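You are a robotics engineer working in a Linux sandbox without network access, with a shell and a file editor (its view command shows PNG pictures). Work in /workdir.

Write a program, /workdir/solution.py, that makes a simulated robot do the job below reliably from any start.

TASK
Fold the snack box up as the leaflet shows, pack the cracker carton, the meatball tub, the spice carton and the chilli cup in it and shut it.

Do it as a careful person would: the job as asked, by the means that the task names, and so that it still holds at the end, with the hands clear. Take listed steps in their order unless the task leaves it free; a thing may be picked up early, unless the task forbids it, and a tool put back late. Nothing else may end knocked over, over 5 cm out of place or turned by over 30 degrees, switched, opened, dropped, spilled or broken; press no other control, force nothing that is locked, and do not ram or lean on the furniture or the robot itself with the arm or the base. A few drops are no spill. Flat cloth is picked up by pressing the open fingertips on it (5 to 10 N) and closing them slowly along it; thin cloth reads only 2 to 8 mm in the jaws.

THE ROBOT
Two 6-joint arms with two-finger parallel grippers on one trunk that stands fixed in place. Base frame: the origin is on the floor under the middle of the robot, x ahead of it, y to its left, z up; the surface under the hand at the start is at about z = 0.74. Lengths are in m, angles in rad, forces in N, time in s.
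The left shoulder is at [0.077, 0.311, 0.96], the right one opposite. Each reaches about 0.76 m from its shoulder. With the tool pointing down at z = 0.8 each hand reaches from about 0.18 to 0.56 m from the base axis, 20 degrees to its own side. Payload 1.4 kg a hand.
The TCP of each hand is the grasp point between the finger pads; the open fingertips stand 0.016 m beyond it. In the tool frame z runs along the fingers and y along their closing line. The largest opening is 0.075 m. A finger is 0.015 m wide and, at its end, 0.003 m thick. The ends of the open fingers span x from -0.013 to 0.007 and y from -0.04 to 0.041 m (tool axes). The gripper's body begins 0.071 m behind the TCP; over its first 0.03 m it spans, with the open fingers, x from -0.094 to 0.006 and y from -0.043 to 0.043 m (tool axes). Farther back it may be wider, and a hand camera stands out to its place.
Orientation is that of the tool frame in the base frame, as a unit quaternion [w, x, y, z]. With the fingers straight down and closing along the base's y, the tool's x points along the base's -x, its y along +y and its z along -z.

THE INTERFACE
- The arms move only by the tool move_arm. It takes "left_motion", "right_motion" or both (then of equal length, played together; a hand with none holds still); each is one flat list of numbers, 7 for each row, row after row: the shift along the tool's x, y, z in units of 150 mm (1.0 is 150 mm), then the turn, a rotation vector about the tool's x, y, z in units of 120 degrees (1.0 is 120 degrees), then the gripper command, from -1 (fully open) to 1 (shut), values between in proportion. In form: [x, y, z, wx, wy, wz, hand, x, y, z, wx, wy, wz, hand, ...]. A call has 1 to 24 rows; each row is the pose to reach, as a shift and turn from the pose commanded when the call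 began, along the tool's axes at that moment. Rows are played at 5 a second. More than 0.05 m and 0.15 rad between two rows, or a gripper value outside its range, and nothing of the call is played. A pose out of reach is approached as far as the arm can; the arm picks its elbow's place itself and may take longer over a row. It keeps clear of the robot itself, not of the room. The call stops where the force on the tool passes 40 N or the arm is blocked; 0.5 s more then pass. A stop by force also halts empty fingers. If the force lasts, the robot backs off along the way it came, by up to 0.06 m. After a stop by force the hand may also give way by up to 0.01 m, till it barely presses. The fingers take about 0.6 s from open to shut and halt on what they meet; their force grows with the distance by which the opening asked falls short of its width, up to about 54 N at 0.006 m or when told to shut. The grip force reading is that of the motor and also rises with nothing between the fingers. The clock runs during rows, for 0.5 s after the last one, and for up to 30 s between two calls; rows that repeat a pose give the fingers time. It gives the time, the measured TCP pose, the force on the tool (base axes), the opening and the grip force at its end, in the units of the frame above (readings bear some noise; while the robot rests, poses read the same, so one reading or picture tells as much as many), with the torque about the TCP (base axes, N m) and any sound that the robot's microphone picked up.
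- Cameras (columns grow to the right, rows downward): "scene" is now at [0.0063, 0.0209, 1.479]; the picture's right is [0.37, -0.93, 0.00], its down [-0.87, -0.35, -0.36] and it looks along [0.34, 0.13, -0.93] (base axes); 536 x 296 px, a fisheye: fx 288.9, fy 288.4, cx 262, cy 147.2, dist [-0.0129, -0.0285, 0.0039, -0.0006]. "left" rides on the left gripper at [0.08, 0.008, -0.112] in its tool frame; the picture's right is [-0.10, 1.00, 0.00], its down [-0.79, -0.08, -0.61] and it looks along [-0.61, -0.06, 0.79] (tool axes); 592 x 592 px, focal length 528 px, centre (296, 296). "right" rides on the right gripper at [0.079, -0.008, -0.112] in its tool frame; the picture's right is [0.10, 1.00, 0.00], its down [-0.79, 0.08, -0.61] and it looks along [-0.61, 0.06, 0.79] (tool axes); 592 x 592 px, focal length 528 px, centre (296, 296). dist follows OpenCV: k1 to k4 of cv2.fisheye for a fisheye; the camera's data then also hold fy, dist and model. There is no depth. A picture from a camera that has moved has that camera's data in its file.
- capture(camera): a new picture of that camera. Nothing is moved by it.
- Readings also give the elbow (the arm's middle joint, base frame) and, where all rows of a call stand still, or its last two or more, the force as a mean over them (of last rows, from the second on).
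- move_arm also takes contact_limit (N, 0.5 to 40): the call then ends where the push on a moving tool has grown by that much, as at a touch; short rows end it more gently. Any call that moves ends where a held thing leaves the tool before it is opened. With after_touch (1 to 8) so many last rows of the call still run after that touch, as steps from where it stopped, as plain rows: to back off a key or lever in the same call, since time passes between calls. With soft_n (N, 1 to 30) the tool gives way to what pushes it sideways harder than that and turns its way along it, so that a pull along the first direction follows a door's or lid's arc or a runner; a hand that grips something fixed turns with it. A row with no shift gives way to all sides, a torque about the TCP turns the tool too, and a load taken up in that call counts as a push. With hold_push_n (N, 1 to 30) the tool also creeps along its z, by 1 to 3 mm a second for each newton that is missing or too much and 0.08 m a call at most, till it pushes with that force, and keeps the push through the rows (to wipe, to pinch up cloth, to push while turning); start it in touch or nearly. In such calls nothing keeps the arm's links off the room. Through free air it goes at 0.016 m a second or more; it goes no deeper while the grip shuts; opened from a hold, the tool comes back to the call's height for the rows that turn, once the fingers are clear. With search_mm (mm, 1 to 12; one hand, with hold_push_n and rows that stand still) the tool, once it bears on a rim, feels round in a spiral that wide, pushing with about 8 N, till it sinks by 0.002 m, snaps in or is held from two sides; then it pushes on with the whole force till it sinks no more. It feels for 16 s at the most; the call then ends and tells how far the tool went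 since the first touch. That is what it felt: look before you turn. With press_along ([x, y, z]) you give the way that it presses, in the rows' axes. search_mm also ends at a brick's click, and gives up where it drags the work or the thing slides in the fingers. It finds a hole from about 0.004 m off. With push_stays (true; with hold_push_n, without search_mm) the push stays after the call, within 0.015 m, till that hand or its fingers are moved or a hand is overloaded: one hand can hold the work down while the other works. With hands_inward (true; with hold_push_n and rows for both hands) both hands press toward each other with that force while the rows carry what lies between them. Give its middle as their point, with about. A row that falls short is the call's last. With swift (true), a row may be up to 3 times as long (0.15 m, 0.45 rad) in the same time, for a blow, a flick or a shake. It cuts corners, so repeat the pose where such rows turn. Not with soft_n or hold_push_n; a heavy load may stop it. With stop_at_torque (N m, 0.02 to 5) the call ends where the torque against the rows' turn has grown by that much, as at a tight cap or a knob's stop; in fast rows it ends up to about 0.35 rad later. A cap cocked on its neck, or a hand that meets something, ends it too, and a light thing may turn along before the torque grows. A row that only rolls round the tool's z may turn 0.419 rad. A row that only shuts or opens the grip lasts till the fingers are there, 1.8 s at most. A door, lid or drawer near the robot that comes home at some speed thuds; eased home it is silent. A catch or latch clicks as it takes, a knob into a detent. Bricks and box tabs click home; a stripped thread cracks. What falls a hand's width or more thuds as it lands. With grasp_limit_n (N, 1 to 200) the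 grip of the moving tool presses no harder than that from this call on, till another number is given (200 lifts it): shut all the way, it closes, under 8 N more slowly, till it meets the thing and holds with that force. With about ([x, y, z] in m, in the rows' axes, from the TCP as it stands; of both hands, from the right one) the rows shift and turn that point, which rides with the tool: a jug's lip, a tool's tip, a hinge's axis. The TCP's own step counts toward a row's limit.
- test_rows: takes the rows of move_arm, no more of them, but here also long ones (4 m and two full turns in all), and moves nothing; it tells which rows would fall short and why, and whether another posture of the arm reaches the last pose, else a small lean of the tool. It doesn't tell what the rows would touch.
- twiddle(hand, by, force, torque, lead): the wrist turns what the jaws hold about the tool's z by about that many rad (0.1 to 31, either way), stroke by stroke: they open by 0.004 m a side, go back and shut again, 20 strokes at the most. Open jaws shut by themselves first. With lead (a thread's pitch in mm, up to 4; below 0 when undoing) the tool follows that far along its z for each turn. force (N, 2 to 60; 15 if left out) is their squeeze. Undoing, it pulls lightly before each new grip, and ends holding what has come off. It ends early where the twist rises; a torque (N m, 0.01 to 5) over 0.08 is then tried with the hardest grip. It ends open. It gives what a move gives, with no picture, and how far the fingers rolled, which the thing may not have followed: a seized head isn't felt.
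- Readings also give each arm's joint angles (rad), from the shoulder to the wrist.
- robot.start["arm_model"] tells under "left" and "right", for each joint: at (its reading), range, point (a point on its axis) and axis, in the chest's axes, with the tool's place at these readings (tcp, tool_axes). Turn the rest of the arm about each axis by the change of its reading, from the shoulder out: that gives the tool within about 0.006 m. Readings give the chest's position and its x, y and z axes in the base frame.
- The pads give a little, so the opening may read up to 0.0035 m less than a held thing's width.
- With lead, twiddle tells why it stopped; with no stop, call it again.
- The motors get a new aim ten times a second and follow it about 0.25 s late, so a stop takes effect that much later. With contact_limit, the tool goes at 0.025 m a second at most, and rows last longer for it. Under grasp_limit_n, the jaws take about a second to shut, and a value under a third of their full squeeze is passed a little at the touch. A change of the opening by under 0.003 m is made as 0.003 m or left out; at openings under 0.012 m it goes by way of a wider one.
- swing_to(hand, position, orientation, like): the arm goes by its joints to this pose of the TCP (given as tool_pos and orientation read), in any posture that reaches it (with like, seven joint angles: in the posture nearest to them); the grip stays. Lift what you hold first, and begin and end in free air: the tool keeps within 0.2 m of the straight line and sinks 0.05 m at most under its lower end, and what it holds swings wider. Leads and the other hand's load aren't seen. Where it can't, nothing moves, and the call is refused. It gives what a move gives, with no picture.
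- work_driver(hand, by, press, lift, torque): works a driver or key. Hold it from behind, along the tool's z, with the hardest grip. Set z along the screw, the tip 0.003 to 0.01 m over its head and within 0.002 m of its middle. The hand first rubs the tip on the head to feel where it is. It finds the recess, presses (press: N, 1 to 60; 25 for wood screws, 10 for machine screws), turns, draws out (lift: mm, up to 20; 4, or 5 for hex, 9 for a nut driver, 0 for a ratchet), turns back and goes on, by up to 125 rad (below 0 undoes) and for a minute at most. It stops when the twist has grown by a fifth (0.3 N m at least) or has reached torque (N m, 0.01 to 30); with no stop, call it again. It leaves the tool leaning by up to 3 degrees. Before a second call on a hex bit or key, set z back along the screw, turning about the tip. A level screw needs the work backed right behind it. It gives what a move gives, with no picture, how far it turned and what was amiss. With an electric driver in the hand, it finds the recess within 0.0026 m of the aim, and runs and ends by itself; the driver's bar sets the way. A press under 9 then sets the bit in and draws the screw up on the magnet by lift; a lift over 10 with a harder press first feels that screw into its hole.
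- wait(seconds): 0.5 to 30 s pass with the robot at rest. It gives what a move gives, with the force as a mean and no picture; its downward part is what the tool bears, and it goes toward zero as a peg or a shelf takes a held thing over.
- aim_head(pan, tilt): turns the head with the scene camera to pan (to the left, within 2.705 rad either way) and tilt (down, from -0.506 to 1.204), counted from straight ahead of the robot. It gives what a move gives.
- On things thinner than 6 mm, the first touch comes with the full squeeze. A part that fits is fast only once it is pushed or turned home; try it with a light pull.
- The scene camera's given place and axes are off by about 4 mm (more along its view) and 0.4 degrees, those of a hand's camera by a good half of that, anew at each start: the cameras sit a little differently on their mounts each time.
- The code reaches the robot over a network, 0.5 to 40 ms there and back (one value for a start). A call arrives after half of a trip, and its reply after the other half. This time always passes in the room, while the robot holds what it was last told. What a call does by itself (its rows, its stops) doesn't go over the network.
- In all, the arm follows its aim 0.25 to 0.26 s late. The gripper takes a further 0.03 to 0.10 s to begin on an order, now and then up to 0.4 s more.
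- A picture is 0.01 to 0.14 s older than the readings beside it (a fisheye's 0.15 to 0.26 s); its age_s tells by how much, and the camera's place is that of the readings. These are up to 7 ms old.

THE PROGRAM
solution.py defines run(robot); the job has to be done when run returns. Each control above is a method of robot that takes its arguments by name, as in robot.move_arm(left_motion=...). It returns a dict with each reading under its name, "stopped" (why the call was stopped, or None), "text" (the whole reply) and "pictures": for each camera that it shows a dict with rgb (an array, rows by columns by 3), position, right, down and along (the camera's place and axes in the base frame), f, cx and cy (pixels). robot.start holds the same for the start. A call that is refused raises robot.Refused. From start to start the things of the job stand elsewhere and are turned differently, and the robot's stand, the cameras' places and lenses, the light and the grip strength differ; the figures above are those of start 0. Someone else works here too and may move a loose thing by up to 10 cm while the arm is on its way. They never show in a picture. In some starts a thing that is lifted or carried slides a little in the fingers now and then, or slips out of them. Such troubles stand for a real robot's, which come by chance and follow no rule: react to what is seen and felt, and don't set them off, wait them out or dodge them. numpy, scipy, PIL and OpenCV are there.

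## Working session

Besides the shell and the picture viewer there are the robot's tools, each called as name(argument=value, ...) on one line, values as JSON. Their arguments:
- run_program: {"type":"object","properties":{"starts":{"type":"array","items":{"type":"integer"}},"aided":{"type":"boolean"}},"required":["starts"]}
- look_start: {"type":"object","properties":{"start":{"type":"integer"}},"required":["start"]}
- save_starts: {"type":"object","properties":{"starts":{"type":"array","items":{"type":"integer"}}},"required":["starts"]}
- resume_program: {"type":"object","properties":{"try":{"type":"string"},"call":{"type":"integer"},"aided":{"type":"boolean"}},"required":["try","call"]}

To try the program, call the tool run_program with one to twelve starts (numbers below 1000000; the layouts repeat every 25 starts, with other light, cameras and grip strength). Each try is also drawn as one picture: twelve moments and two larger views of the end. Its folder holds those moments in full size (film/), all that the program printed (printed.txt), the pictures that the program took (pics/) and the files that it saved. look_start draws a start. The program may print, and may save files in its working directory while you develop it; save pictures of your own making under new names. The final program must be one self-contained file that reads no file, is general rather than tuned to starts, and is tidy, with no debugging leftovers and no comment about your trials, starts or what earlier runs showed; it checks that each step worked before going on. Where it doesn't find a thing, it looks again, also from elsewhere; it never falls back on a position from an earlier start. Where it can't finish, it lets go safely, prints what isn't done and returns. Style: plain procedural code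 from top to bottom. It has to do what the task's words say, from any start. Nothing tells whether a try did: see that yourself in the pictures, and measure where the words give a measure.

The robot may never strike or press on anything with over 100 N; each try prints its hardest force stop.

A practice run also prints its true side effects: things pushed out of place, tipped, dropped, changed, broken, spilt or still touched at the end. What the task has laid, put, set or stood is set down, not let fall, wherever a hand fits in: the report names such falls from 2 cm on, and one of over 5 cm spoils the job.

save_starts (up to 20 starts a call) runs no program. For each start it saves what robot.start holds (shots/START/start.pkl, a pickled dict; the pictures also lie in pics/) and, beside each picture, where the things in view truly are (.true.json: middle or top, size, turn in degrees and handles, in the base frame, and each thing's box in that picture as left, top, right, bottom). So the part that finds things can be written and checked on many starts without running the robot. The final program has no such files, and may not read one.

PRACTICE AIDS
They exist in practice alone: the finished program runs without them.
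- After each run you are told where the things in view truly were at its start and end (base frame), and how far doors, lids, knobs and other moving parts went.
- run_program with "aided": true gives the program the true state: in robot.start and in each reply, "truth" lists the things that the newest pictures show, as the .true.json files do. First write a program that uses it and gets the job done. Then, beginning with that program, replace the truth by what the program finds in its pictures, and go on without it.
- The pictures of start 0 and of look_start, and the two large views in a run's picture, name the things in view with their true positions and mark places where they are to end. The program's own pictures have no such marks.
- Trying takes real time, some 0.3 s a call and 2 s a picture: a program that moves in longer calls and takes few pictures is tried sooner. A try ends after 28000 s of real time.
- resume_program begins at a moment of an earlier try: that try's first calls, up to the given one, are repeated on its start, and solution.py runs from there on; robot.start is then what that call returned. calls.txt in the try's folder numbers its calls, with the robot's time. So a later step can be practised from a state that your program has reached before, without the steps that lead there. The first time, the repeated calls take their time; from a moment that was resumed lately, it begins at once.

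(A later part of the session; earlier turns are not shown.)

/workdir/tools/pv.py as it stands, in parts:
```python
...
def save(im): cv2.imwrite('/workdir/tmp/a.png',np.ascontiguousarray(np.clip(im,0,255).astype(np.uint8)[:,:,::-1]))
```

run_program(starts=[87,88,89,90,91,92,93,94,95,96,97,98])

```text
start 87: the program ran to its end; ended at 1985 s after 929 calls; force stops 1, the hardest at 40 N; side effects: none; picture: runs/134_start87/film.png
truly, at the start (base frame, m): snack box middle [0.384, -0.107, 0.741], turned 177.0 degrees; cracker carton middle [0.383, 0.253, 0.761], turned 102.0 degrees; snack box inside top [0.384, -0.109, 0.743], turned 177.0 degrees; meatball tub middle [0.596, 0.238, 0.762], turned 102.0 degrees; spice carton middle [0.469, 0.211, 0.76], turned 102.0 degrees; chilli cup middle [0.517, 0.298, 0.761], turned 102.0 degrees; snack box right side middle [0.268, -0.101, 0.741], turned to 0.0 degrees (shut 90.0, open 0.0); snack box front wall middle [0.39, -0.001, 0.741], turned to -0.0 degrees (shut 90.0, open 0.0); snack box right front ear middle [0.274, 0.006, 0.741], turned to -0.0 degrees (shut 90.0, open 0.0); snack box wall top middle [0.392, 0.027, 0.741], turned to -0.0 degrees (shut 90.0, open 0.0); snack box back wall middle [0.379, -0.213, 0.741], turned to -0.0 degrees (shut 90.0, open 0.0); snack box right back ear middle [0.263, -0.207, 0.741], turned to 0.0 degrees (shut 90.0, open 0.0); snack box inner wall middle [0.393, 0.054, 0.741], turned to 0.0 degrees (shut 90.0, open 0.0); goods board middle [0.491, 0.251, 0.746], turned 102.0 degrees; snack box left side middle [0.5, -0.113, 0.741], turned to 0.0 degrees (shut 90.0, open 0.0); snack box left front ear middle [0.506, -0.006, 0.741], turned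 to -0.0 degrees (shut 90.0, open 0.0)
truly, at the end (base frame, m): snack box middle [0.354, -0.163, 0.741], turned -175.0 degrees; cracker carton middle [0.317, -0.197, 0.755], turned 95.0 degrees; snack box inside top [0.354, -0.164, 0.743], turned -175.0 degrees; meatball tub middle [0.394, -0.194, 0.756], turned 79.0 degrees; spice carton middle [0.391, -0.131, 0.754], turned 95.0 degrees; chilli cup middle [0.313, -0.135, 0.755], turned -19.0 degrees; goods board middle [0.491, 0.251, 0.746], turned 102.0 degrees; snack box right back ear middle [0.297, -0.246, 0.766], turned to 89.5 degrees (shut 90.0, open 0.0)
truly, parts that move: snack box right side turns from 90 (shut) to 0 (open) degrees: 0 at the start, 0 to 141.6 on the way, 89.7 at the end; snack box front wall turns from 90 (shut) to 0 (open) degrees: -0 at the start, -1.2 to 90.9 on the way, 89.5 at the end; snack box right front ear turns from 90 (shut) to 0 (open) degrees: -0 at the start, -9.6 to 114.7 on the way, 89.6 at the end; snack box wall top turns from 90 (shut) to 0 (open) degrees: -0 at the start, -0 to 97.4 on the way, 83.6 at the end; snack box back wall turns from 90 (shut) to 0 (open) degrees: -0 at the start, -2.3 to 90.5 on the way, 87.6 at the end; snack box right back ear turns from 90 (shut) to 0 (open) degrees: 0 at the start, -9.6 to 172 on the way, 89.5 at the end; snack box inner wall turns from 90 (shut) to 0 (open) degrees: 0 at the start, 0 to 108.5 on the way, 95.6 at the end; snack box left side turns from 90 (shut) to 0 (open) degrees: 0 at the start, 0 to 142.3 on the way, 90.1 at the end
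Trying again: the right or left arm stopped: stopped in row 14 (left hand): the force on the tool passed its limit at 40 N (the readings are from after the stop); the commanded pose is now the measured one
The box is folded, packed and shut.

start 88: the program ran to its end; ended at 1914 s after 920 calls; force stops 0; side effects: none; picture: runs/134_start88/film.png
truly, at the start (base frame, m): snack box middle [0.393, -0.144, 0.741], turned -154.0 degrees; cracker carton middle [0.358, 0.18, 0.761], turned 125.0 degrees; snack box inside top [0.393, -0.145, 0.743], turned -154.0 degrees; meatball tub middle [0.56, 0.249, 0.762], turned 125.0 degrees; spice carton middle [0.454, 0.174, 0.76], turned 125.0 degrees; chilli cup middle [0.464, 0.273, 0.761], turned 125.0 degrees; snack box right front ear middle [0.241, -0.098, 0.741], turned to -0.0 degrees (shut 90.0, open 0.0); snack box wall top middle [0.333, -0.023, 0.741], turned to -0.0 degrees (shut 90.0, open 0.0); snack box inner wall middle [0.321, 0.001, 0.741], turned to 0.0 degrees (shut 90.0, open 0.0); snack box front wall middle [0.346, -0.048, 0.741], turned to -0.0 degrees (shut 90.0, open 0.0); goods board middle [0.458, 0.22, 0.746], turned 125.0 degrees; snack box right side middle [0.288, -0.195, 0.741], turned to 0.0 degrees (shut 90.0, open 0.0); snack box left front ear middle [0.449, 0.004, 0.741], turned to -0.0 degrees (shut 90.0, open 0.0); snack box left side middle [0.497, -0.093, 0.741], turned to 0.0 degrees (shut 90.0, open 0.0); snack box right back ear middle [0.335, -0.29, 0.741], turned to 0.0 degrees (shut 90.0, open 0.0); snack box back wall middle [0.439, -0.239, 0.741], turned to -0.0 degrees (shut 90.0, open 0.0)
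truly, at the end (base frame, m): snack box middle [0.373, -0.155, 0.741], turned -176.0 degrees; cracker carton middle [0.337, -0.193, 0.755], turned 93.0 degrees; snack box inside top [0.373, -0.157, 0.743], turned -176.0 degrees; meatball tub middle [0.414, -0.192, 0.756], turned 62.0 degrees; spice carton middle [0.412, -0.132, 0.754], turned 94.0 degrees; chilli cup middle [0.335, -0.131, 0.755], turned 62.0 degrees; goods board middle [0.458, 0.22, 0.746], turned 125.0 degrees; snack box right back ear middle [0.315, -0.238, 0.766], turned to 89.5 degrees (shut 90.0, open 0.0)
truly, parts that move: snack box right front ear turns from 90 (shut) to 0 (open) degrees: -0 at the start, -15.5 to 114.4 on the way, 89.6 at the end; snack box wall top turns from 90 (shut) to 0 (open) degrees: -0 at the start, -0.4 to 96.7 on the way, 85 at the end; snack box inner wall turns from 90 (shut) to 0 (open) degrees: 0 at the start, -0.1 to 108.8 on the way, 94.2 at the end; snack box front wall turns from 90 (shut) to 0 (open) degrees: -0 at the start, -2 to 90.9 on the way, 89.4 at the end; snack box right side turns from 90 (shut) to 0 (open) degrees: 0 at the start, 0 to 144.3 on the way, 89.7 at the end; snack box left front ear turns from 90 (shut) to 0 (open) degrees: -0 at the start, -11.3 to 116.1 on the way, 89.6 at the end; snack box left side turns from 90 (shut) to 0 (open) degrees: 0 at the start, -0.2 to 142.4 on the way, 89.7 at the end; snack box right back ear turns from 90 (shut) to 0 (open) degrees: 0 at the start, -15.7 to 172 on the way, 89.5 at the end
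Trying again: the cracker carton is not where it was
The box is folded, packed and shut.

start 89: the program ran to its end; ended at 1950 s after 916 calls; force stops 0; side effects: none; picture: runs/134_start89/film.png
truly, at the start (base frame, m): snack box middle [0.461, -0.065, 0.742], turned -166.0 degrees; cracker carton middle [0.386, 0.268, 0.761], turned 76.0 degrees; snack box inside top [0.461, -0.066, 0.743], turned -166.0 degrees; meatball tub middle [0.57, 0.159, 0.763], turned 76.0 degrees; spice carton middle [0.444, 0.191, 0.761], turned 76.0 degrees; chilli cup middle [0.526, 0.247, 0.761], turned 76.0 degrees; goods board middle [0.482, 0.217, 0.746], turned 76.0 degrees; snack box inner wall middle [0.422, 0.092, 0.742], turned to -0.0 degrees (shut 90.0, open 0.0); snack box right side middle [0.348, -0.092, 0.742], turned to -0.0 degrees (shut 90.0, open 0.0); snack box right front ear middle [0.322, 0.012, 0.742], turned to -0.0 degrees (shut 90.0, open 0.0); snack box wall top middle [0.429, 0.066, 0.742], turned to -0.0 degrees (shut 90.0, open 0.0); snack box front wall middle [0.435, 0.039, 0.742], turned to -0.0 degrees (shut 90.0, open 0.0); snack box right back ear middle [0.373, -0.195, 0.742], turned to 0.0 degrees (shut 90.0, open 0.0); snack box left front ear middle [0.548, 0.067, 0.742], turned to 0.0 degrees (shut 90.0, open 0.0); snack box back wall middle [0.486, -0.168, 0.742], turned to 0.0 degrees (shut 90.0, open 0.0); snack box right lid wing middle [0.408, -0.294, 0.742], turned to -0.0 degrees (shut 90.0, open 0.0)
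truly, at the end (base frame, m): snack box middle [0.382, -0.162, 0.741], turned -177.0 degrees; cracker carton middle [0.347, -0.2, 0.755], turned -87.0 degrees; snack box inside top [0.382, -0.164, 0.743], turned -177.0 degrees; meatball tub middle [0.426, -0.202, 0.756], turned 25.0 degrees; spice carton middle [0.421, -0.132, 0.754], turned 4.0 degrees; chilli cup middle [0.342, -0.133, 0.755], turned 1.0 degrees; goods board middle [0.482, 0.217, 0.746], turned 76.0 degrees; snack box right back ear middle [0.323, -0.244, 0.766], turned to 89.5 degrees (shut 90.0, open 0.0)
truly, parts that move: snack box inner wall turns from 90 (shut) to 0 (open) degrees: -0 at the start, -0 to 105.7 on the way, 95.8 at the end; snack box right side turns from 90 (shut) to 0 (open) degrees: -0 at the start, -0 to 144.4 on the way, 89.7 at the end; snack box right front ear turns from 90 (shut) to 0 (open) degrees: -0 at the start, -15.2 to 114.5 on the way, 89.6 at the end; snack box wall top turns from 90 (shut) to 0 (open) degrees: -0 at the start, -0.1 to 97.1 on the way, 83.3 at the end; snack box front wall turns from 90 (shut) to 0 (open) degrees: -0 at the start, -0.7 to 90.8 on the way, 89.5 at the end; snack box right back ear turns from 90 (shut) to 0 (open) degrees: 0 at the start, -15.4 to 172 on the way, 89.5 at the end; snack box left front ear turns from 90 (shut) to 0 (open) degrees: 0 at the start, -12.5 to 115.7 on the way, 89.6 at the end; snack box back wall turns from 90 (shut) to 0 (open) degrees: 0 at the start, -2.3 to 90.5 on the way, 87.6 at the end
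The box is folded, packed and shut.

start 90: the program ran to its end; ended at 1847 s after 891 calls; force stops 0; side effects: none; picture: runs/134_start90/film.png
truly, at the start (base frame, m): snack box middle [0.413, -0.307, 0.741], turned 157.0 degrees; cracker carton middle [0.474, -0.013, 0.761], turned -169.0 degrees; snack box inside top [0.412, -0.308, 0.743], turned 157.0 degrees; meatball tub middle [0.495, 0.199, 0.762], turned -169.0 degrees; spice carton middle [0.519, 0.072, 0.76], turned -169.0 degrees; chilli cup middle [0.433, 0.122, 0.761], turned -169.0 degrees; snack box right side middle [0.306, -0.262, 0.741], turned to 0.0 degrees (shut 90.0, open 0.0); snack box front wall middle [0.454, -0.209, 0.741], turned to -0.0 degrees (shut 90.0, open 0.0); snack box right front ear middle [0.348, -0.163, 0.741], turned to -0.0 degrees (shut 90.0, open 0.0); snack box wall top middle [0.465, -0.183, 0.741], turned to -0.0 degrees (shut 90.0, open 0.0); snack box back wall middle [0.372, -0.405, 0.741], turned to -0.0 degrees (shut 90.0, open 0.0); snack box inner wall middle [0.476, -0.158, 0.741], turned to 0.0 degrees (shut 90.0, open 0.0); snack box right back ear middle [0.265, -0.359, 0.741], turned to 0.0 degrees (shut 90.0, open 0.0); snack box left side middle [0.52, -0.352, 0.741], turned to 0.0 degrees (shut 90.0, open 0.0); snack box left front ear middle [0.562, -0.253, 0.741], turned to -0.0 degrees (shut 90.0, open 0.0); snack box left back ear middle [0.479, -0.449, 0.741], turned to 0.0 degrees (shut 90.0, open 0.0)
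truly, at the end (base frame, m): snack box middle [0.373, -0.165, 0.741], turned -177.0 degrees; cracker carton middle [0.336, -0.204, 0.755], turned 94.0 degrees; snack box inside top [0.373, -0.167, 0.743], turned -177.0 degrees; meatball tub middle [0.414, -0.202, 0.756], turned 157.0 degrees; spice carton middle [0.413, -0.139, 0.754], turned 94.0 degrees; chilli cup middle [0.336, -0.141, 0.755], turned 143.0 degrees; snack box right back ear middle [0.314, -0.247, 0.766], turned to 89.5 degrees (shut 90.0, open 0.0)
truly, parts that move: snack box right side turns from 90 (shut) to 0 (open) degrees: 0 at the start, 0 to 141.9 on the way, 89.7 at the end; snack box front wall turns from 90 (shut) to 0 (open) degrees: -0 at the start, -1 to 90.8 on the way, 89.4 at the end; snack box right front ear turns from 90 (shut) to 0 (open) degrees: -0 at the start, -10.5 to 115.4 on the way, 89.6 at the end; snack box wall top turns from 90 (shut) to 0 (open) degrees: -0 at the start, -0 to 96.9 on the way, 86 at the end; snack box back wall turns from 90 (shut) to 0 (open) degrees: -0 at the start, -2.6 to 90.5 on the way, 87.6 at the end; snack box inner wall turns from 90 (shut) to 0 (open) degrees: 0 at the start, 0 to 109 on the way, 93.1 at the end; snack box right back ear turns from 90 (shut) to 0 (open) degrees: 0 at the start, -10.6 to 172 on the way, 89.5 at the end; snack box left side turns from 90 (shut) to 0 (open) degrees: 0 at the start, 0 to 143.3 on the way, 89.7 at the end
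The box is folded, packed and shut.

start 91: the program ran to its end; ended at 1848 s after 888 calls; force stops 0; side effects: none; picture: runs/134_start91/film.png
truly, at the start (base frame, m): snack box middle [0.37, -0.137, 0.741], turned 173.0 degrees; cracker carton middle [0.556, 0.17, 0.761], turned -83.0 degrees; snack box inside top [0.369, -0.139, 0.743], turned 173.0 degrees; meatball tub middle [0.346, 0.206, 0.762], turned -83.0 degrees; spice carton middle [0.475, 0.221, 0.76], turned -83.0 degrees; chilli cup middle [0.419, 0.139, 0.761], turned -83.0 degrees; goods board middle [0.449, 0.183, 0.746], turned -83.0 degrees; snack box right front ear middle [0.267, -0.017, 0.741], turned to -0.0 degrees (shut 90.0, open 0.0); snack box right side middle [0.254, -0.124, 0.741], turned to -0.0 degrees (shut 90.0, open 0.0); snack box inner wall middle [0.388, 0.023, 0.741], turned to -0.0 degrees (shut 90.0, open 0.0); snack box front wall middle [0.382, -0.032, 0.741], turned to -0.0 degrees (shut 90.0, open 0.0); snack box wall top middle [0.385, -0.004, 0.741], turned to -0.0 degrees (shut 90.0, open 0.0); snack box right back ear middle [0.242, -0.229, 0.741], turned to 0.0 degrees (shut 90.0, open 0.0); snack box back wall middle [0.358, -0.243, 0.741], turned to -0.0 degrees (shut 90.0, open 0.0); snack box left front ear middle [0.497, -0.044, 0.741], turned to -0.0 degrees (shut 90.0, open 0.0); snack box left side middle [0.485, -0.15, 0.741], turned to 0.0 degrees (shut 90.0, open 0.0)
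truly, at the end (base frame, m): snack box middle [0.374, -0.156, 0.741], turned -175.0 degrees; cracker carton middle [0.337, -0.194, 0.755], turned -85.0 degrees; snack box inside top [0.374, -0.158, 0.743], turned -175.0 degrees; meatball tub middle [0.414, -0.194, 0.756], turned -131.0 degrees; spice carton middle [0.41, -0.129, 0.754], turned -175.0 degrees; chilli cup middle [0.334, -0.132, 0.755], turned -130.0 degrees; snack box right back ear middle [0.317, -0.24, 0.766], turned to 89.5 degrees (shut 90.0, open 0.0); goods board middle [0.449, 0.183, 0.746], turned -83.0 degrees
truly, parts that move: snack box right front ear turns from 90 (shut) to 0 (open) degrees: -0 at the start, -13.6 to 115 on the way, 89.6 at the end; snack box right side turns from 90 (shut) to 0 (open) degrees: -0 at the start, -0 to 143.3 on the way, 89.7 at the end; snack box inner wall turns from 90 (shut) to 0 (open) degrees: -0 at the start, -0 to 108.7 on the way, 91.6 at the end; snack box front wall turns from 90 (shut) to 0 (open) degrees: -0 at the start, -0.3 to 91.3 on the way, 89.4 at the end; snack box wall top turns from 90 (shut) to 0 (open) degrees: -0 at the start, -0.1 to 97 on the way, 87.5 at the end; snack box right back ear turns from 90 (shut) to 0 (open) degrees: 0 at the start, -13.8 to 172 on the way, 89.5 at the end; snack box back wall turns from 90 (shut) to 0 (open) degrees: -0 at the start, -2.3 to 90.5 on the way, 87.6 at the end; snack box left front ear turns from 90 (shut) to 0 (open) degrees: -0 at the start, -12.4 to 115.8 on the way, 89.6 at the end
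The box is folded, packed and shut.

start 92: the program ran to its end; ended at 1910 s after 915 calls; force stops 0; side effects: none; picture: runs/134_start92/film.png
truly, at the start (base frame, m): snack box middle [0.393, -0.135, 0.741], turned 160.0 degrees; cracker carton middle [0.394, 0.13, 0.761], turned 150.0 degrees; snack box inside top [0.392, -0.137, 0.743], turned 160.0 degrees; meatball tub middle [0.547, 0.278, 0.762], turned 150.0 degrees; spice carton middle [0.483, 0.165, 0.76], turned 150.0 degrees; chilli cup middle [0.45, 0.259, 0.761], turned 150.0 degrees; goods board middle [0.467, 0.209, 0.746], turned 150.0 degrees; snack box right side middle [0.284, -0.095, 0.741], turned to -0.0 degrees (shut 90.0, open 0.0); snack box right front ear middle [0.321, 0.006, 0.741], turned to -0.0 degrees (shut 90.0, open 0.0); snack box right back ear middle [0.248, -0.194, 0.741], turned to 0.0 degrees (shut 90.0, open 0.0); snack box front wall middle [0.429, -0.035, 0.741], turned to -0.0 degrees (shut 90.0, open 0.0); snack box wall top middle [0.439, -0.009, 0.741], turned to -0.0 degrees (shut 90.0, open 0.0); snack box back wall middle [0.356, -0.235, 0.741], turned to -0.0 degrees (shut 90.0, open 0.0); snack box inner wall middle [0.448, 0.017, 0.741], turned to -0.0 degrees (shut 90.0, open 0.0); snack box right lid wing middle [0.221, -0.296, 0.741], turned to 0.0 degrees (shut 90.0, open 0.0); snack box left side middle [0.502, -0.175, 0.741], turned to 0.0 degrees (shut 90.0, open 0.0)
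truly, at the end (base frame, m): snack box middle [0.374, -0.159, 0.741], turned -176.0 degrees; cracker carton middle [0.338, -0.198, 0.755], turned 94.0 degrees; snack box inside top [0.374, -0.161, 0.743], turned -176.0 degrees; meatball tub middle [0.415, -0.198, 0.756], turned 87.0 degrees; spice carton middle [0.413, -0.132, 0.754], turned 95.0 degrees; chilli cup middle [0.337, -0.137, 0.755], turned 87.0 degrees; snack box right back ear middle [0.316, -0.242, 0.766], turned to 89.5 degrees (shut 90.0, open 0.0); goods board middle [0.467, 0.209, 0.746], turned 150.0 degrees
truly, parts that move: snack box right side turns from 90 (shut) to 0 (open) degrees: -0 at the start, -0 to 142.7 on the way, 89.7 at the end; snack box right front ear turns from 90 (shut) to 0 (open) degrees: -0 at the start, -12.1 to 115.5 on the way, 89.6 at the end; snack box right back ear turns from 90 (shut) to 0 (open) degrees: 0 at the start, -12.3 to 172 on the way, 89.5 at the end; snack box front wall turns from 90 (shut) to 0 (open) degrees: -0 at the start, -0.6 to 90.9 on the way, 89.4 at the end; snack box wall top turns from 90 (shut) to 0 (open) degrees: -0 at the start, -0.1 to 97.1 on the way, 85.9 at the end; snack box back wall turns from 90 (shut) to 0 (open) degrees: -0 at the start, -1.8 to 90.5 on the way, 87.6 at the end; snack box inner wall turns from 90 (shut) to 0 (open) degrees: -0 at the start, -0 to 108.4 on the way, 93.4 at the end; snack box right lid wing turns from 90 (shut) to 0 (open) degrees: 0 at the start, -1.9 to 171 on the way, 89.1 at the end
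Trying again: the meatball tub is not where it was
The box is folded, packed and shut.

start 93: the program ran to its end; ended at 1911 s after 923 calls; force stops 0; side effects: none; picture: runs/134_start93/film.png
truly, at the start (base frame, m): snack box middle [0.496, -0.228, 0.741], turned 167.0 degrees; cracker carton middle [0.488, 0.103, 0.761], turned 96.0 degrees; snack box inside top [0.495, -0.23, 0.743], turned 167.0 degrees; meatball tub middle [0.698, 0.064, 0.762], turned 96.0 degrees; spice carton middle [0.569, 0.051, 0.76], turned 96.0 degrees; chilli cup middle [0.626, 0.133, 0.761], turned 96.0 degrees; snack box right side middle [0.382, -0.203, 0.741], turned to 0.0 degrees (shut 90.0, open 0.0); snack box right front ear middle [0.406, -0.098, 0.741], turned to -0.0 degrees (shut 90.0, open 0.0); snack box right back ear middle [0.36, -0.307, 0.741], turned to 0.0 degrees (shut 90.0, open 0.0); snack box front wall middle [0.519, -0.125, 0.741], turned to -0.0 degrees (shut 90.0, open 0.0); snack box wall top middle [0.525, -0.098, 0.741], turned to -0.0 degrees (shut 90.0, open 0.0); snack box back wall middle [0.473, -0.332, 0.741], turned to -0.0 degrees (shut 90.0, open 0.0); snack box inner wall middle [0.531, -0.071, 0.741], turned to 0.0 degrees (shut 90.0, open 0.0); snack box right lid wing middle [0.347, -0.411, 0.741], turned to 0.0 degrees (shut 90.0, open 0.0); snack box left side middle [0.609, -0.254, 0.741], turned to 0.0 degrees (shut 90.0, open 0.0); snack box lid middle [0.451, -0.431, 0.741], turned to 0.0 degrees (shut 90.0, open 0.0)
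truly, at the end (base frame, m): snack box middle [0.374, -0.16, 0.741], turned -175.0 degrees; cracker carton middle [0.339, -0.198, 0.755], turned 95.0 degrees; snack box inside top [0.374, -0.162, 0.743], turned -175.0 degrees; meatball tub middle [0.415, -0.198, 0.756], turned 73.0 degrees; spice carton middle [0.413, -0.131, 0.754], turned 6.0 degrees; chilli cup middle [0.336, -0.135, 0.755], turned 49.0 degrees; snack box right back ear middle [0.317, -0.244, 0.766], turned to 89.5 degrees (shut 90.0, open 0.0)
truly, parts that move: snack box right side turns from 90 (shut) to 0 (open) degrees: 0 at the start, 0 to 144.5 on the way, 89.7 at the end; snack box right front ear turns from 90 (shut) to 0 (open) degrees: -0 at the start, -16.3 to 114.5 on the way, 89.6 at the end; snack box right back ear turns from 90 (shut) to 0 (open) degrees: 0 at the start, -16.5 to 172 on the way, 89.5 at the end; snack box front wall turns from 90 (shut) to 0 (open) degrees: -0 at the start, -1.1 to 90.6 on the way, 89.4 at the end; snack box wall top turns from 90 (shut) to 0 (open) degrees: -0 at the start, -0.1 to 97.2 on the way, 85.4 at the end; snack box back wall turns from 90 (shut) to 0 (open) degrees: -0 at the start, -2.2 to 90.5 on the way, 87.6 at the end; snack box inner wall turns from 90 (shut) to 0 (open) degrees: 0 at the start, 0 to 109.1 on the way, 93.8 at the end; snack box right lid wing turns from 90 (shut) to 0 (open) degrees: 0 at the start, -1.6 to 171.7 on the way, 89.9 at the end
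Trying again: the fingertips did not catch the back ear
The box is folded, packed and shut.

start 94: the program ran to its end; ended at 1877 s after 891 calls; force stops 0; side effects: none; picture: runs/134_start94/film.png
truly, at the start (base frame, m): snack box middle [0.282, -0.237, 0.741], turned 164.0 degrees; cracker carton middle [0.384, 0.095, 0.761], turned 100.0 degrees; snack box inside top [0.282, -0.238, 0.743], turned 164.0 degrees; meatball tub middle [0.596, 0.07, 0.762], turned 100.0 degrees; spice carton middle [0.468, 0.048, 0.76], turned 100.0 degrees; chilli cup middle [0.52, 0.133, 0.761], turned 100.0 degrees; snack box front wall middle [0.311, -0.134, 0.741], turned to -0.0 degrees (shut 90.0, open 0.0); goods board middle [0.492, 0.088, 0.746], turned 100.0 degrees; snack box wall top middle [0.318, -0.107, 0.741], turned to -0.0 degrees (shut 90.0, open 0.0); snack box inner wall middle [0.326, -0.081, 0.741], turned to -0.0 degrees (shut 90.0, open 0.0); snack box right front ear middle [0.199, -0.102, 0.741], turned to -0.0 degrees (shut 90.0, open 0.0); snack box left front ear middle [0.423, -0.164, 0.741], turned to -0.0 degrees (shut 90.0, open 0.0); snack box right side middle [0.17, -0.205, 0.741], turned to -0.0 degrees (shut 90.0, open 0.0); snack box left side middle [0.394, -0.268, 0.741], turned to 0.0 degrees (shut 90.0, open 0.0); snack box back wall middle [0.254, -0.339, 0.741], turned to -0.0 degrees (shut 90.0, open 0.0); snack box left back ear middle [0.366, -0.37, 0.741], turned to 0.0 degrees (shut 90.0, open 0.0)
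truly, at the end (base frame, m): snack box middle [0.377, -0.155, 0.741], turned -177.0 degrees; cracker carton middle [0.338, -0.19, 0.755], turned 94.0 degrees; snack box inside top [0.377, -0.157, 0.743], turned -177.0 degrees; meatball tub middle [0.416, -0.189, 0.756], turned 52.0 degrees; spice carton middle [0.416, -0.124, 0.754], turned 4.0 degrees; chilli cup middle [0.336, -0.128, 0.755], turned 51.0 degrees; snack box right back ear middle [0.318, -0.237, 0.766], turned to 89.5 degrees (shut 90.0, open 0.0)
truly, parts that move: snack box front wall turns from 90 (shut) to 0 (open) degrees: -0 at the start, -2 to 90.7 on the way, 89.5 at the end; snack box wall top turns from 90 (shut) to 0 (open) degrees: -0 at the start, -0.4 to 97.1 on the way, 82.3 at the end; snack box inner wall turns from 90 (shut) to 0 (open) degrees: -0 at the start, -0.2 to 109.4 on the way, 96.8 at the end; snack box right front ear turns from 90 (shut) to 0 (open) degrees: -0 at the start, -10 to 115.5 on the way, 89.6 at the end; snack box left front ear turns from 90 (shut) to 0 (open) degrees: -0 at the start, -12 to 116.1 on the way, 89.6 at the end; snack box right side turns from 90 (shut) to 0 (open) degrees: -0 at the start, -0 to 141.7 on the way, 89.7 at the end; snack box left side turns from 90 (shut) to 0 (open) degrees: 0 at the start, 0 to 142.8 on the way, 90.9 at the end; snack box back wall turns from 90 (shut) to 0 (open) degrees: -0 at the start, -2.1 to 90.5 on the way, 87.6 at the end
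The box is folded, packed and shut.

start 95: the program ran to its end; ended at 1955 s after 935 calls; force stops 0; side effects: none; picture: runs/134_start95/film.png
truly, at the start (base frame, m): snack box middle [0.371, -0.254, 0.741], turned -177.0 degrees; cracker carton middle [0.391, 0.023, 0.761], turned 166.0 degrees; snack box inside top [0.371, -0.256, 0.743], turned -177.0 degrees; meatball tub middle [0.5, 0.207, 0.762], turned 166.0 degrees; spice carton middle [0.468, 0.081, 0.76], turned 166.0 degrees; chilli cup middle [0.411, 0.163, 0.761], turned 166.0 degrees; snack box front wall middle [0.365, -0.148, 0.741], turned to -0.0 degrees (shut 90.0, open 0.0); snack box wall top middle [0.363, -0.12, 0.741], turned to -0.0 degrees (shut 90.0, open 0.0); snack box inner wall middle [0.362, -0.093, 0.741], turned to 0.0 degrees (shut 90.0, open 0.0); snack box left front ear middle [0.481, -0.14, 0.741], turned to -0.0 degrees (shut 90.0, open 0.0); snack box left side middle [0.487, -0.248, 0.741], turned to 0.0 degrees (shut 90.0, open 0.0); snack box right front ear middle [0.249, -0.153, 0.741], turned to -0.0 degrees (shut 90.0, open 0.0); snack box right side middle [0.255, -0.26, 0.741], turned to -0.0 degrees (shut 90.0, open 0.0); snack box back wall middle [0.376, -0.36, 0.741], turned to -0.0 degrees (shut 90.0, open 0.0); snack box left back ear middle [0.492, -0.353, 0.741], turned to 0.0 degrees (shut 90.0, open 0.0); snack box right back ear middle [0.26, -0.366, 0.741], turned to 0.0 degrees (shut 90.0, open 0.0)
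truly, at the end (base frame, m): snack box middle [0.376, -0.161, 0.741], turned -175.0 degrees; cracker carton middle [0.342, -0.199, 0.755], turned 96.0 degrees; snack box inside top [0.376, -0.163, 0.743], turned -175.0 degrees; meatball tub middle [0.417, -0.196, 0.756], turned 98.0 degrees; spice carton middle [0.416, -0.133, 0.754], turned 95.0 degrees; chilli cup middle [0.338, -0.138, 0.755], turned 120.0 degrees; snack box right back ear middle [0.319, -0.245, 0.766], turned to 89.6 degrees (shut 90.0, open 0.0)
truly, parts that move: snack box front wall turns from 90 (shut) to 0 (open) degrees: -0 at the start, -0.3 to 90.7 on the way, 89.5 at the end; snack box wall top turns from 90 (shut) to 0 (open) degrees: -0 at the start, -0.1 to 97.7 on the way, 83.8 at the end; snack box inner wall turns from 90 (shut) to 0 (open) degrees: 0 at the start, 0 to 107 on the way, 95.4 at the end; snack box left front ear turns from 90 (shut) to 0 (open) degrees: -0 at the start, -14.1 to 115.5 on the way, 89.6 at the end; snack box left side turns from 90 (shut) to 0 (open) degrees: 0 at the start, -0.1 to 143.9 on the way, 90.5 at the end; snack box right front ear turns from 90 (shut) to 0 (open) degrees: -0 at the start, -14.8 to 114.9 on the way, 89.6 at the end; snack box right side turns from 90 (shut) to 0 (open) degrees: -0 at the start, -0 to 143.8 on the way, 89.7 at the end; snack box back wall turns from 90 (shut) to 0 (open) degrees: -0 at the start, -2.2 to 90.5 on the way, 87.6 at the end
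The box is folded, packed and shut.

start 96: the program ran to its end; ended at 1849 s after 891 calls; force stops 0; side effects: none; picture: runs/134_start96/film.png
truly, at the start (base frame, m): snack box middle [0.438, -0.221, 0.741], turned 169.0 degrees; cracker carton middle [0.441, 0.057, 0.761], turned -162.0 degrees; snack box inside top [0.438, -0.223, 0.743], turned 169.0 degrees; meatball tub middle [0.434, 0.27, 0.762], turned -162.0 degrees; spice carton middle [0.475, 0.147, 0.76], turned -162.0 degrees; chilli cup middle [0.383, 0.185, 0.761], turned -162.0 degrees; snack box right side middle [0.325, -0.198, 0.741], turned to -0.0 degrees (shut 90.0, open 0.0); snack box right front ear middle [0.346, -0.093, 0.741], turned to -0.0 degrees (shut 90.0, open 0.0); snack box front wall middle [0.46, -0.117, 0.741], turned to -0.0 degrees (shut 90.0, open 0.0); snack box right back ear middle [0.304, -0.302, 0.741], turned to 0.0 degrees (shut 90.0, open 0.0); snack box wall top middle [0.465, -0.09, 0.741], turned to -0.0 degrees (shut 90.0, open 0.0); snack box inner wall middle [0.47, -0.063, 0.741], turned to 0.0 degrees (shut 90.0, open 0.0); snack box back wall middle [0.417, -0.325, 0.741], turned to -0.0 degrees (shut 90.0, open 0.0); snack box right lid wing middle [0.293, -0.406, 0.741], turned to 0.0 degrees (shut 90.0, open 0.0); snack box left side middle [0.552, -0.244, 0.741], turned to 0.0 degrees (shut 90.0, open 0.0); snack box left front ear middle [0.573, -0.139, 0.741], turned to -0.0 degrees (shut 90.0, open 0.0)
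truly, at the end (base frame, m): snack box middle [0.376, -0.152, 0.741], turned -174.0 degrees; cracker carton middle [0.341, -0.193, 0.755], turned 97.0 degrees; snack box inside top [0.376, -0.153, 0.743], turned -174.0 degrees; meatball tub middle [0.417, -0.19, 0.756], turned 128.0 degrees; spice carton middle [0.413, -0.125, 0.754], turned 97.0 degrees; chilli cup middle [0.337, -0.132, 0.755], turned 152.0 degrees; snack box right back ear middle [0.321, -0.237, 0.766], turned to 89.5 degrees (shut 90.0, open 0.0)
truly, parts that move: snack box right side turns from 90 (shut) to 0 (open) degrees: -0 at the start, -0 to 143.6 on the way, 89.7 at the end; snack box right front ear turns from 90 (shut) to 0 (open) degrees: -0 at the start, -14 to 114.8 on the way, 89.6 at the end; snack box front wall turns from 90 (shut) to 0 (open) degrees: -0 at the start, -1.9 to 90.6 on the way, 89.4 at the end; snack box right back ear turns from 90 (shut) to 0 (open) degrees: 0 at the start, -2.5 to 172 on the way, 89.5 at the end; snack box wall top turns from 90 (shut) to 0 (open) degrees: -0 at the start, -0.4 to 97.1 on the way, 84.1 at the end; snack box inner wall turns from 90 (shut) to 0 (open) degrees: 0 at the start, -0.1 to 109.3 on the way, 95 at the end; snack box back wall turns from 90 (shut) to 0 (open) degrees: -0 at the start, -1.7 to 90.5 on the way, 87.6 at the end; snack box right lid wing turns from 90 (shut) to 0 (open) degrees: 0 at the start, -0.6 to 172 on the way, 91 at the end
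The box is folded, packed and shut.

start 97: the program ran to its end; ended at 1850 s after 884 calls; force stops 0; side effects: none; picture: runs/134_start97/film.png
truly, at the start (base frame, m): snack box middle [0.485, -0.117, 0.741], turned 167.0 degrees; cracker carton middle [0.507, 0.205, 0.761], turned 142.0 degrees; snack box inside top [0.485, -0.119, 0.743], turned 167.0 degrees; meatball tub middle [0.681, 0.329, 0.762], turned 142.0 degrees; spice carton middle [0.6, 0.227, 0.76], turned 142.0 degrees; chilli cup middle [0.582, 0.324, 0.761], turned 142.0 degrees; snack box right side middle [0.372, -0.091, 0.741], turned to 0.0 degrees (shut 90.0, open 0.0); snack box right front ear middle [0.396, 0.014, 0.741], turned to -0.0 degrees (shut 90.0, open 0.0); snack box right back ear middle [0.349, -0.194, 0.741], turned to 0.0 degrees (shut 90.0, open 0.0); snack box front wall middle [0.509, -0.013, 0.741], turned to -0.0 degrees (shut 90.0, open 0.0); snack box inner wall middle [0.522, 0.041, 0.741], turned to -0.0 degrees (shut 90.0, open 0.0); snack box wall top middle [0.515, 0.014, 0.741], turned to -0.0 degrees (shut 90.0, open 0.0); goods board middle [0.592, 0.272, 0.746], turned 142.0 degrees; snack box back wall middle [0.462, -0.22, 0.741], turned to -0.0 degrees (shut 90.0, open 0.0); snack box right lid wing middle [0.335, -0.298, 0.741], turned to 0.0 degrees (shut 90.0, open 0.0); snack box lid middle [0.439, -0.319, 0.741], turned to 0.0 degrees (shut 90.0, open 0.0)
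truly, at the end (base frame, m): snack box middle [0.37, -0.145, 0.741], turned -173.0 degrees; cracker carton middle [0.337, -0.185, 0.755], turned 6.0 degrees; snack box inside top [0.371, -0.147, 0.743], turned -173.0 degrees; meatball tub middle [0.42, -0.187, 0.756], turned 61.0 degrees; spice carton middle [0.414, -0.123, 0.754], turned 95.0 degrees; chilli cup middle [0.337, -0.126, 0.755], turned 94.0 degrees; snack box right back ear middle [0.316, -0.23, 0.766], turned to 89.5 degrees (shut 90.0, open 0.0)
truly, parts that move: snack box right side turns from 90 (shut) to 0 (open) degrees: 0 at the start, 0 to 141.9 on the way, 89.7 at the end; snack box right front ear turns from 90 (shut) to 0 (open) degrees: -0 at the start, -10.7 to 108 on the way, 89.6 at the end; snack box right back ear turns from 90 (shut) to 0 (open) degrees: 0 at the start, -10.8 to 172 on the way, 89.5 at the end; snack box front wall turns from 90 (shut) to 0 (open) degrees: -0 at the start, -0 to 90.6 on the way, 89.4 at the end; snack box inner wall turns from 90 (shut) to 0 (open) degrees: -0 at the start, -0 to 108.7 on the way, 89.5 at the end; snack box wall top turns from 90 (shut) to 0 (open) degrees: -0 at the start, -0.1 to 98.4 on the way, 89.7 at the end; snack box back wall turns from 90 (shut) to 0 (open) degrees: -0 at the start, -2.6 to 90.6 on the way, 87.6 at the end; snack box right lid wing turns from 90 (shut) to 0 (open) degrees: 0 at the start, -0.3 to 172 on the way, 89.1 at the end
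The box is folded, packed and shut.

start 98: the program ran to its end; ended at 1872 s after 899 calls; force stops 0; side effects: none; picture: runs/134_start98/film.png
truly, at the start (base frame, m): snack box middle [0.412, -0.288, 0.741], turned 179.0 degrees; cracker carton middle [0.489, 0.187, 0.761], turned 2.0 degrees; snack box inside top [0.412, -0.289, 0.743], turned 179.0 degrees; meatball tub middle [0.436, -0.02, 0.762], turned 2.0 degrees; spice carton middle [0.432, 0.11, 0.76], turned 2.0 degrees; chilli cup middle [0.509, 0.048, 0.761], turned 2.0 degrees; snack box right front ear middle [0.299, -0.177, 0.741], turned to -0.0 degrees (shut 90.0, open 0.0); snack box right side middle [0.296, -0.285, 0.741], turned to 0.0 degrees (shut 90.0, open 0.0); snack box front wall middle [0.415, -0.182, 0.741], turned to -0.0 degrees (shut 90.0, open 0.0); snack box wall top middle [0.415, -0.154, 0.741], turned to -0.0 degrees (shut 90.0, open 0.0); snack box inner wall middle [0.416, -0.126, 0.741], turned to 0.0 degrees (shut 90.0, open 0.0); snack box right back ear middle [0.293, -0.391, 0.741], turned to 0.0 degrees (shut 90.0, open 0.0); snack box back wall middle [0.409, -0.394, 0.741], turned to -0.0 degrees (shut 90.0, open 0.0); snack box left front ear middle [0.531, -0.183, 0.741], turned to -0.0 degrees (shut 90.0, open 0.0); snack box left side middle [0.528, -0.291, 0.741], turned to 0.0 degrees (shut 90.0, open 0.0); snack box left back ear middle [0.525, -0.396, 0.741], turned to 0.0 degrees (shut 90.0, open 0.0)
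truly, at the end (base frame, m): snack box middle [0.374, -0.165, 0.741], turned -176.0 degrees; cracker carton middle [0.34, -0.205, 0.755], turned 4.0 degrees; snack box inside top [0.375, -0.166, 0.743], turned -176.0 degrees; meatball tub middle [0.416, -0.198, 0.756], turned 14.0 degrees; spice carton middle [0.419, -0.139, 0.754], turned -86.0 degrees; chilli cup middle [0.338, -0.14, 0.755], turned -46.0 degrees; snack box right back ear middle [0.316, -0.247, 0.766], turned to 89.5 degrees (shut 90.0, open 0.0)
truly, parts that move: snack box right front ear turns from 90 (shut) to 0 (open) degrees: -0 at the start, -12.3 to 115 on the way, 89.6 at the end; snack box right side turns from 90 (shut) to 0 (open) degrees: 0 at the start, 0 to 142.7 on the way, 89.7 at the end; snack box front wall turns from 90 (shut) to 0 (open) degrees: -0 at the start, -0 to 91.7 on the way, 89.4 at the end; snack box wall top turns from 90 (shut) to 0 (open) degrees: -0 at the start, -0.1 to 97.4 on the way, 89.2 at the end; snack box inner wall turns from 90 (shut) to 0 (open) degrees: 0 at the start, 0 to 108.4 on the way, 90 at the end; snack box right back ear turns from 90 (shut) to 0 (open) degrees: 0 at the start, -12.5 to 172 on the way, 89.5 at the end; snack box back wall turns from 90 (shut) to 0 (open) degrees: -0 at the start, -2.9 to 90.5 on the way, 87.6 at the end; snack box left front ear turns from 90 (shut) to 0 (open) degrees: -0 at the start, -9.5 to 115.9 on the way, 89.6 at the end
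The box is folded, packed and shut.
```

```bash
cd /workdir && ls runs/134_start87 runs/134_start87/film | head -40; ls runs/134_start87/pics | tail -8; python - <<'EOF'
from PIL import Image, ImageDraw
import glob
ims=[]
for s in range(87,99):
    f=sorted(glob.glob(f'runs/134_start{s}/pics/*scene.png'))[-1]
    im=Image.open(f).convert('RGB'); ImageDraw.Draw(im).text((4,4),f'{s} {f.split("/")[-1]}',fill=(255,255,0)); ims.append(im)
w,h=ims[0].size
sheet=Image.new('RGB',(3*w,4*h))
for i,im in enumerate(ims): sheet.paste(im.resize((w,h)),((i%3)*w,(i//3)*h))
sheet.save('tmp/sheet134.png')
EOF
grep -n "swing_to" runs/134_start87/calls.txt | cut -c1-150
```

```text
runs/134_start87:
calls.txt
film
film.png
pics
printed.txt
solution.py

runs/134_start87/film:
00_0s.png
01_401s.png
02_653s.png
03_1000s.png
04_1152s.png
05_1364s.png
06_1467s.png
07_1586s.png
08_1669s.png
09_1858s.png
10_1902s.png
11_1985s.png
958_scene.json
958_scene.png
961_right.json
961_right.png
963_right.json
963_right.png
966_scene.json
966_scene.png
1:1 0.8 s swing_to
2:2 1.5 s swing_to
157:157 339.5 s swing_to
158:158 340.7 s swing_to
```

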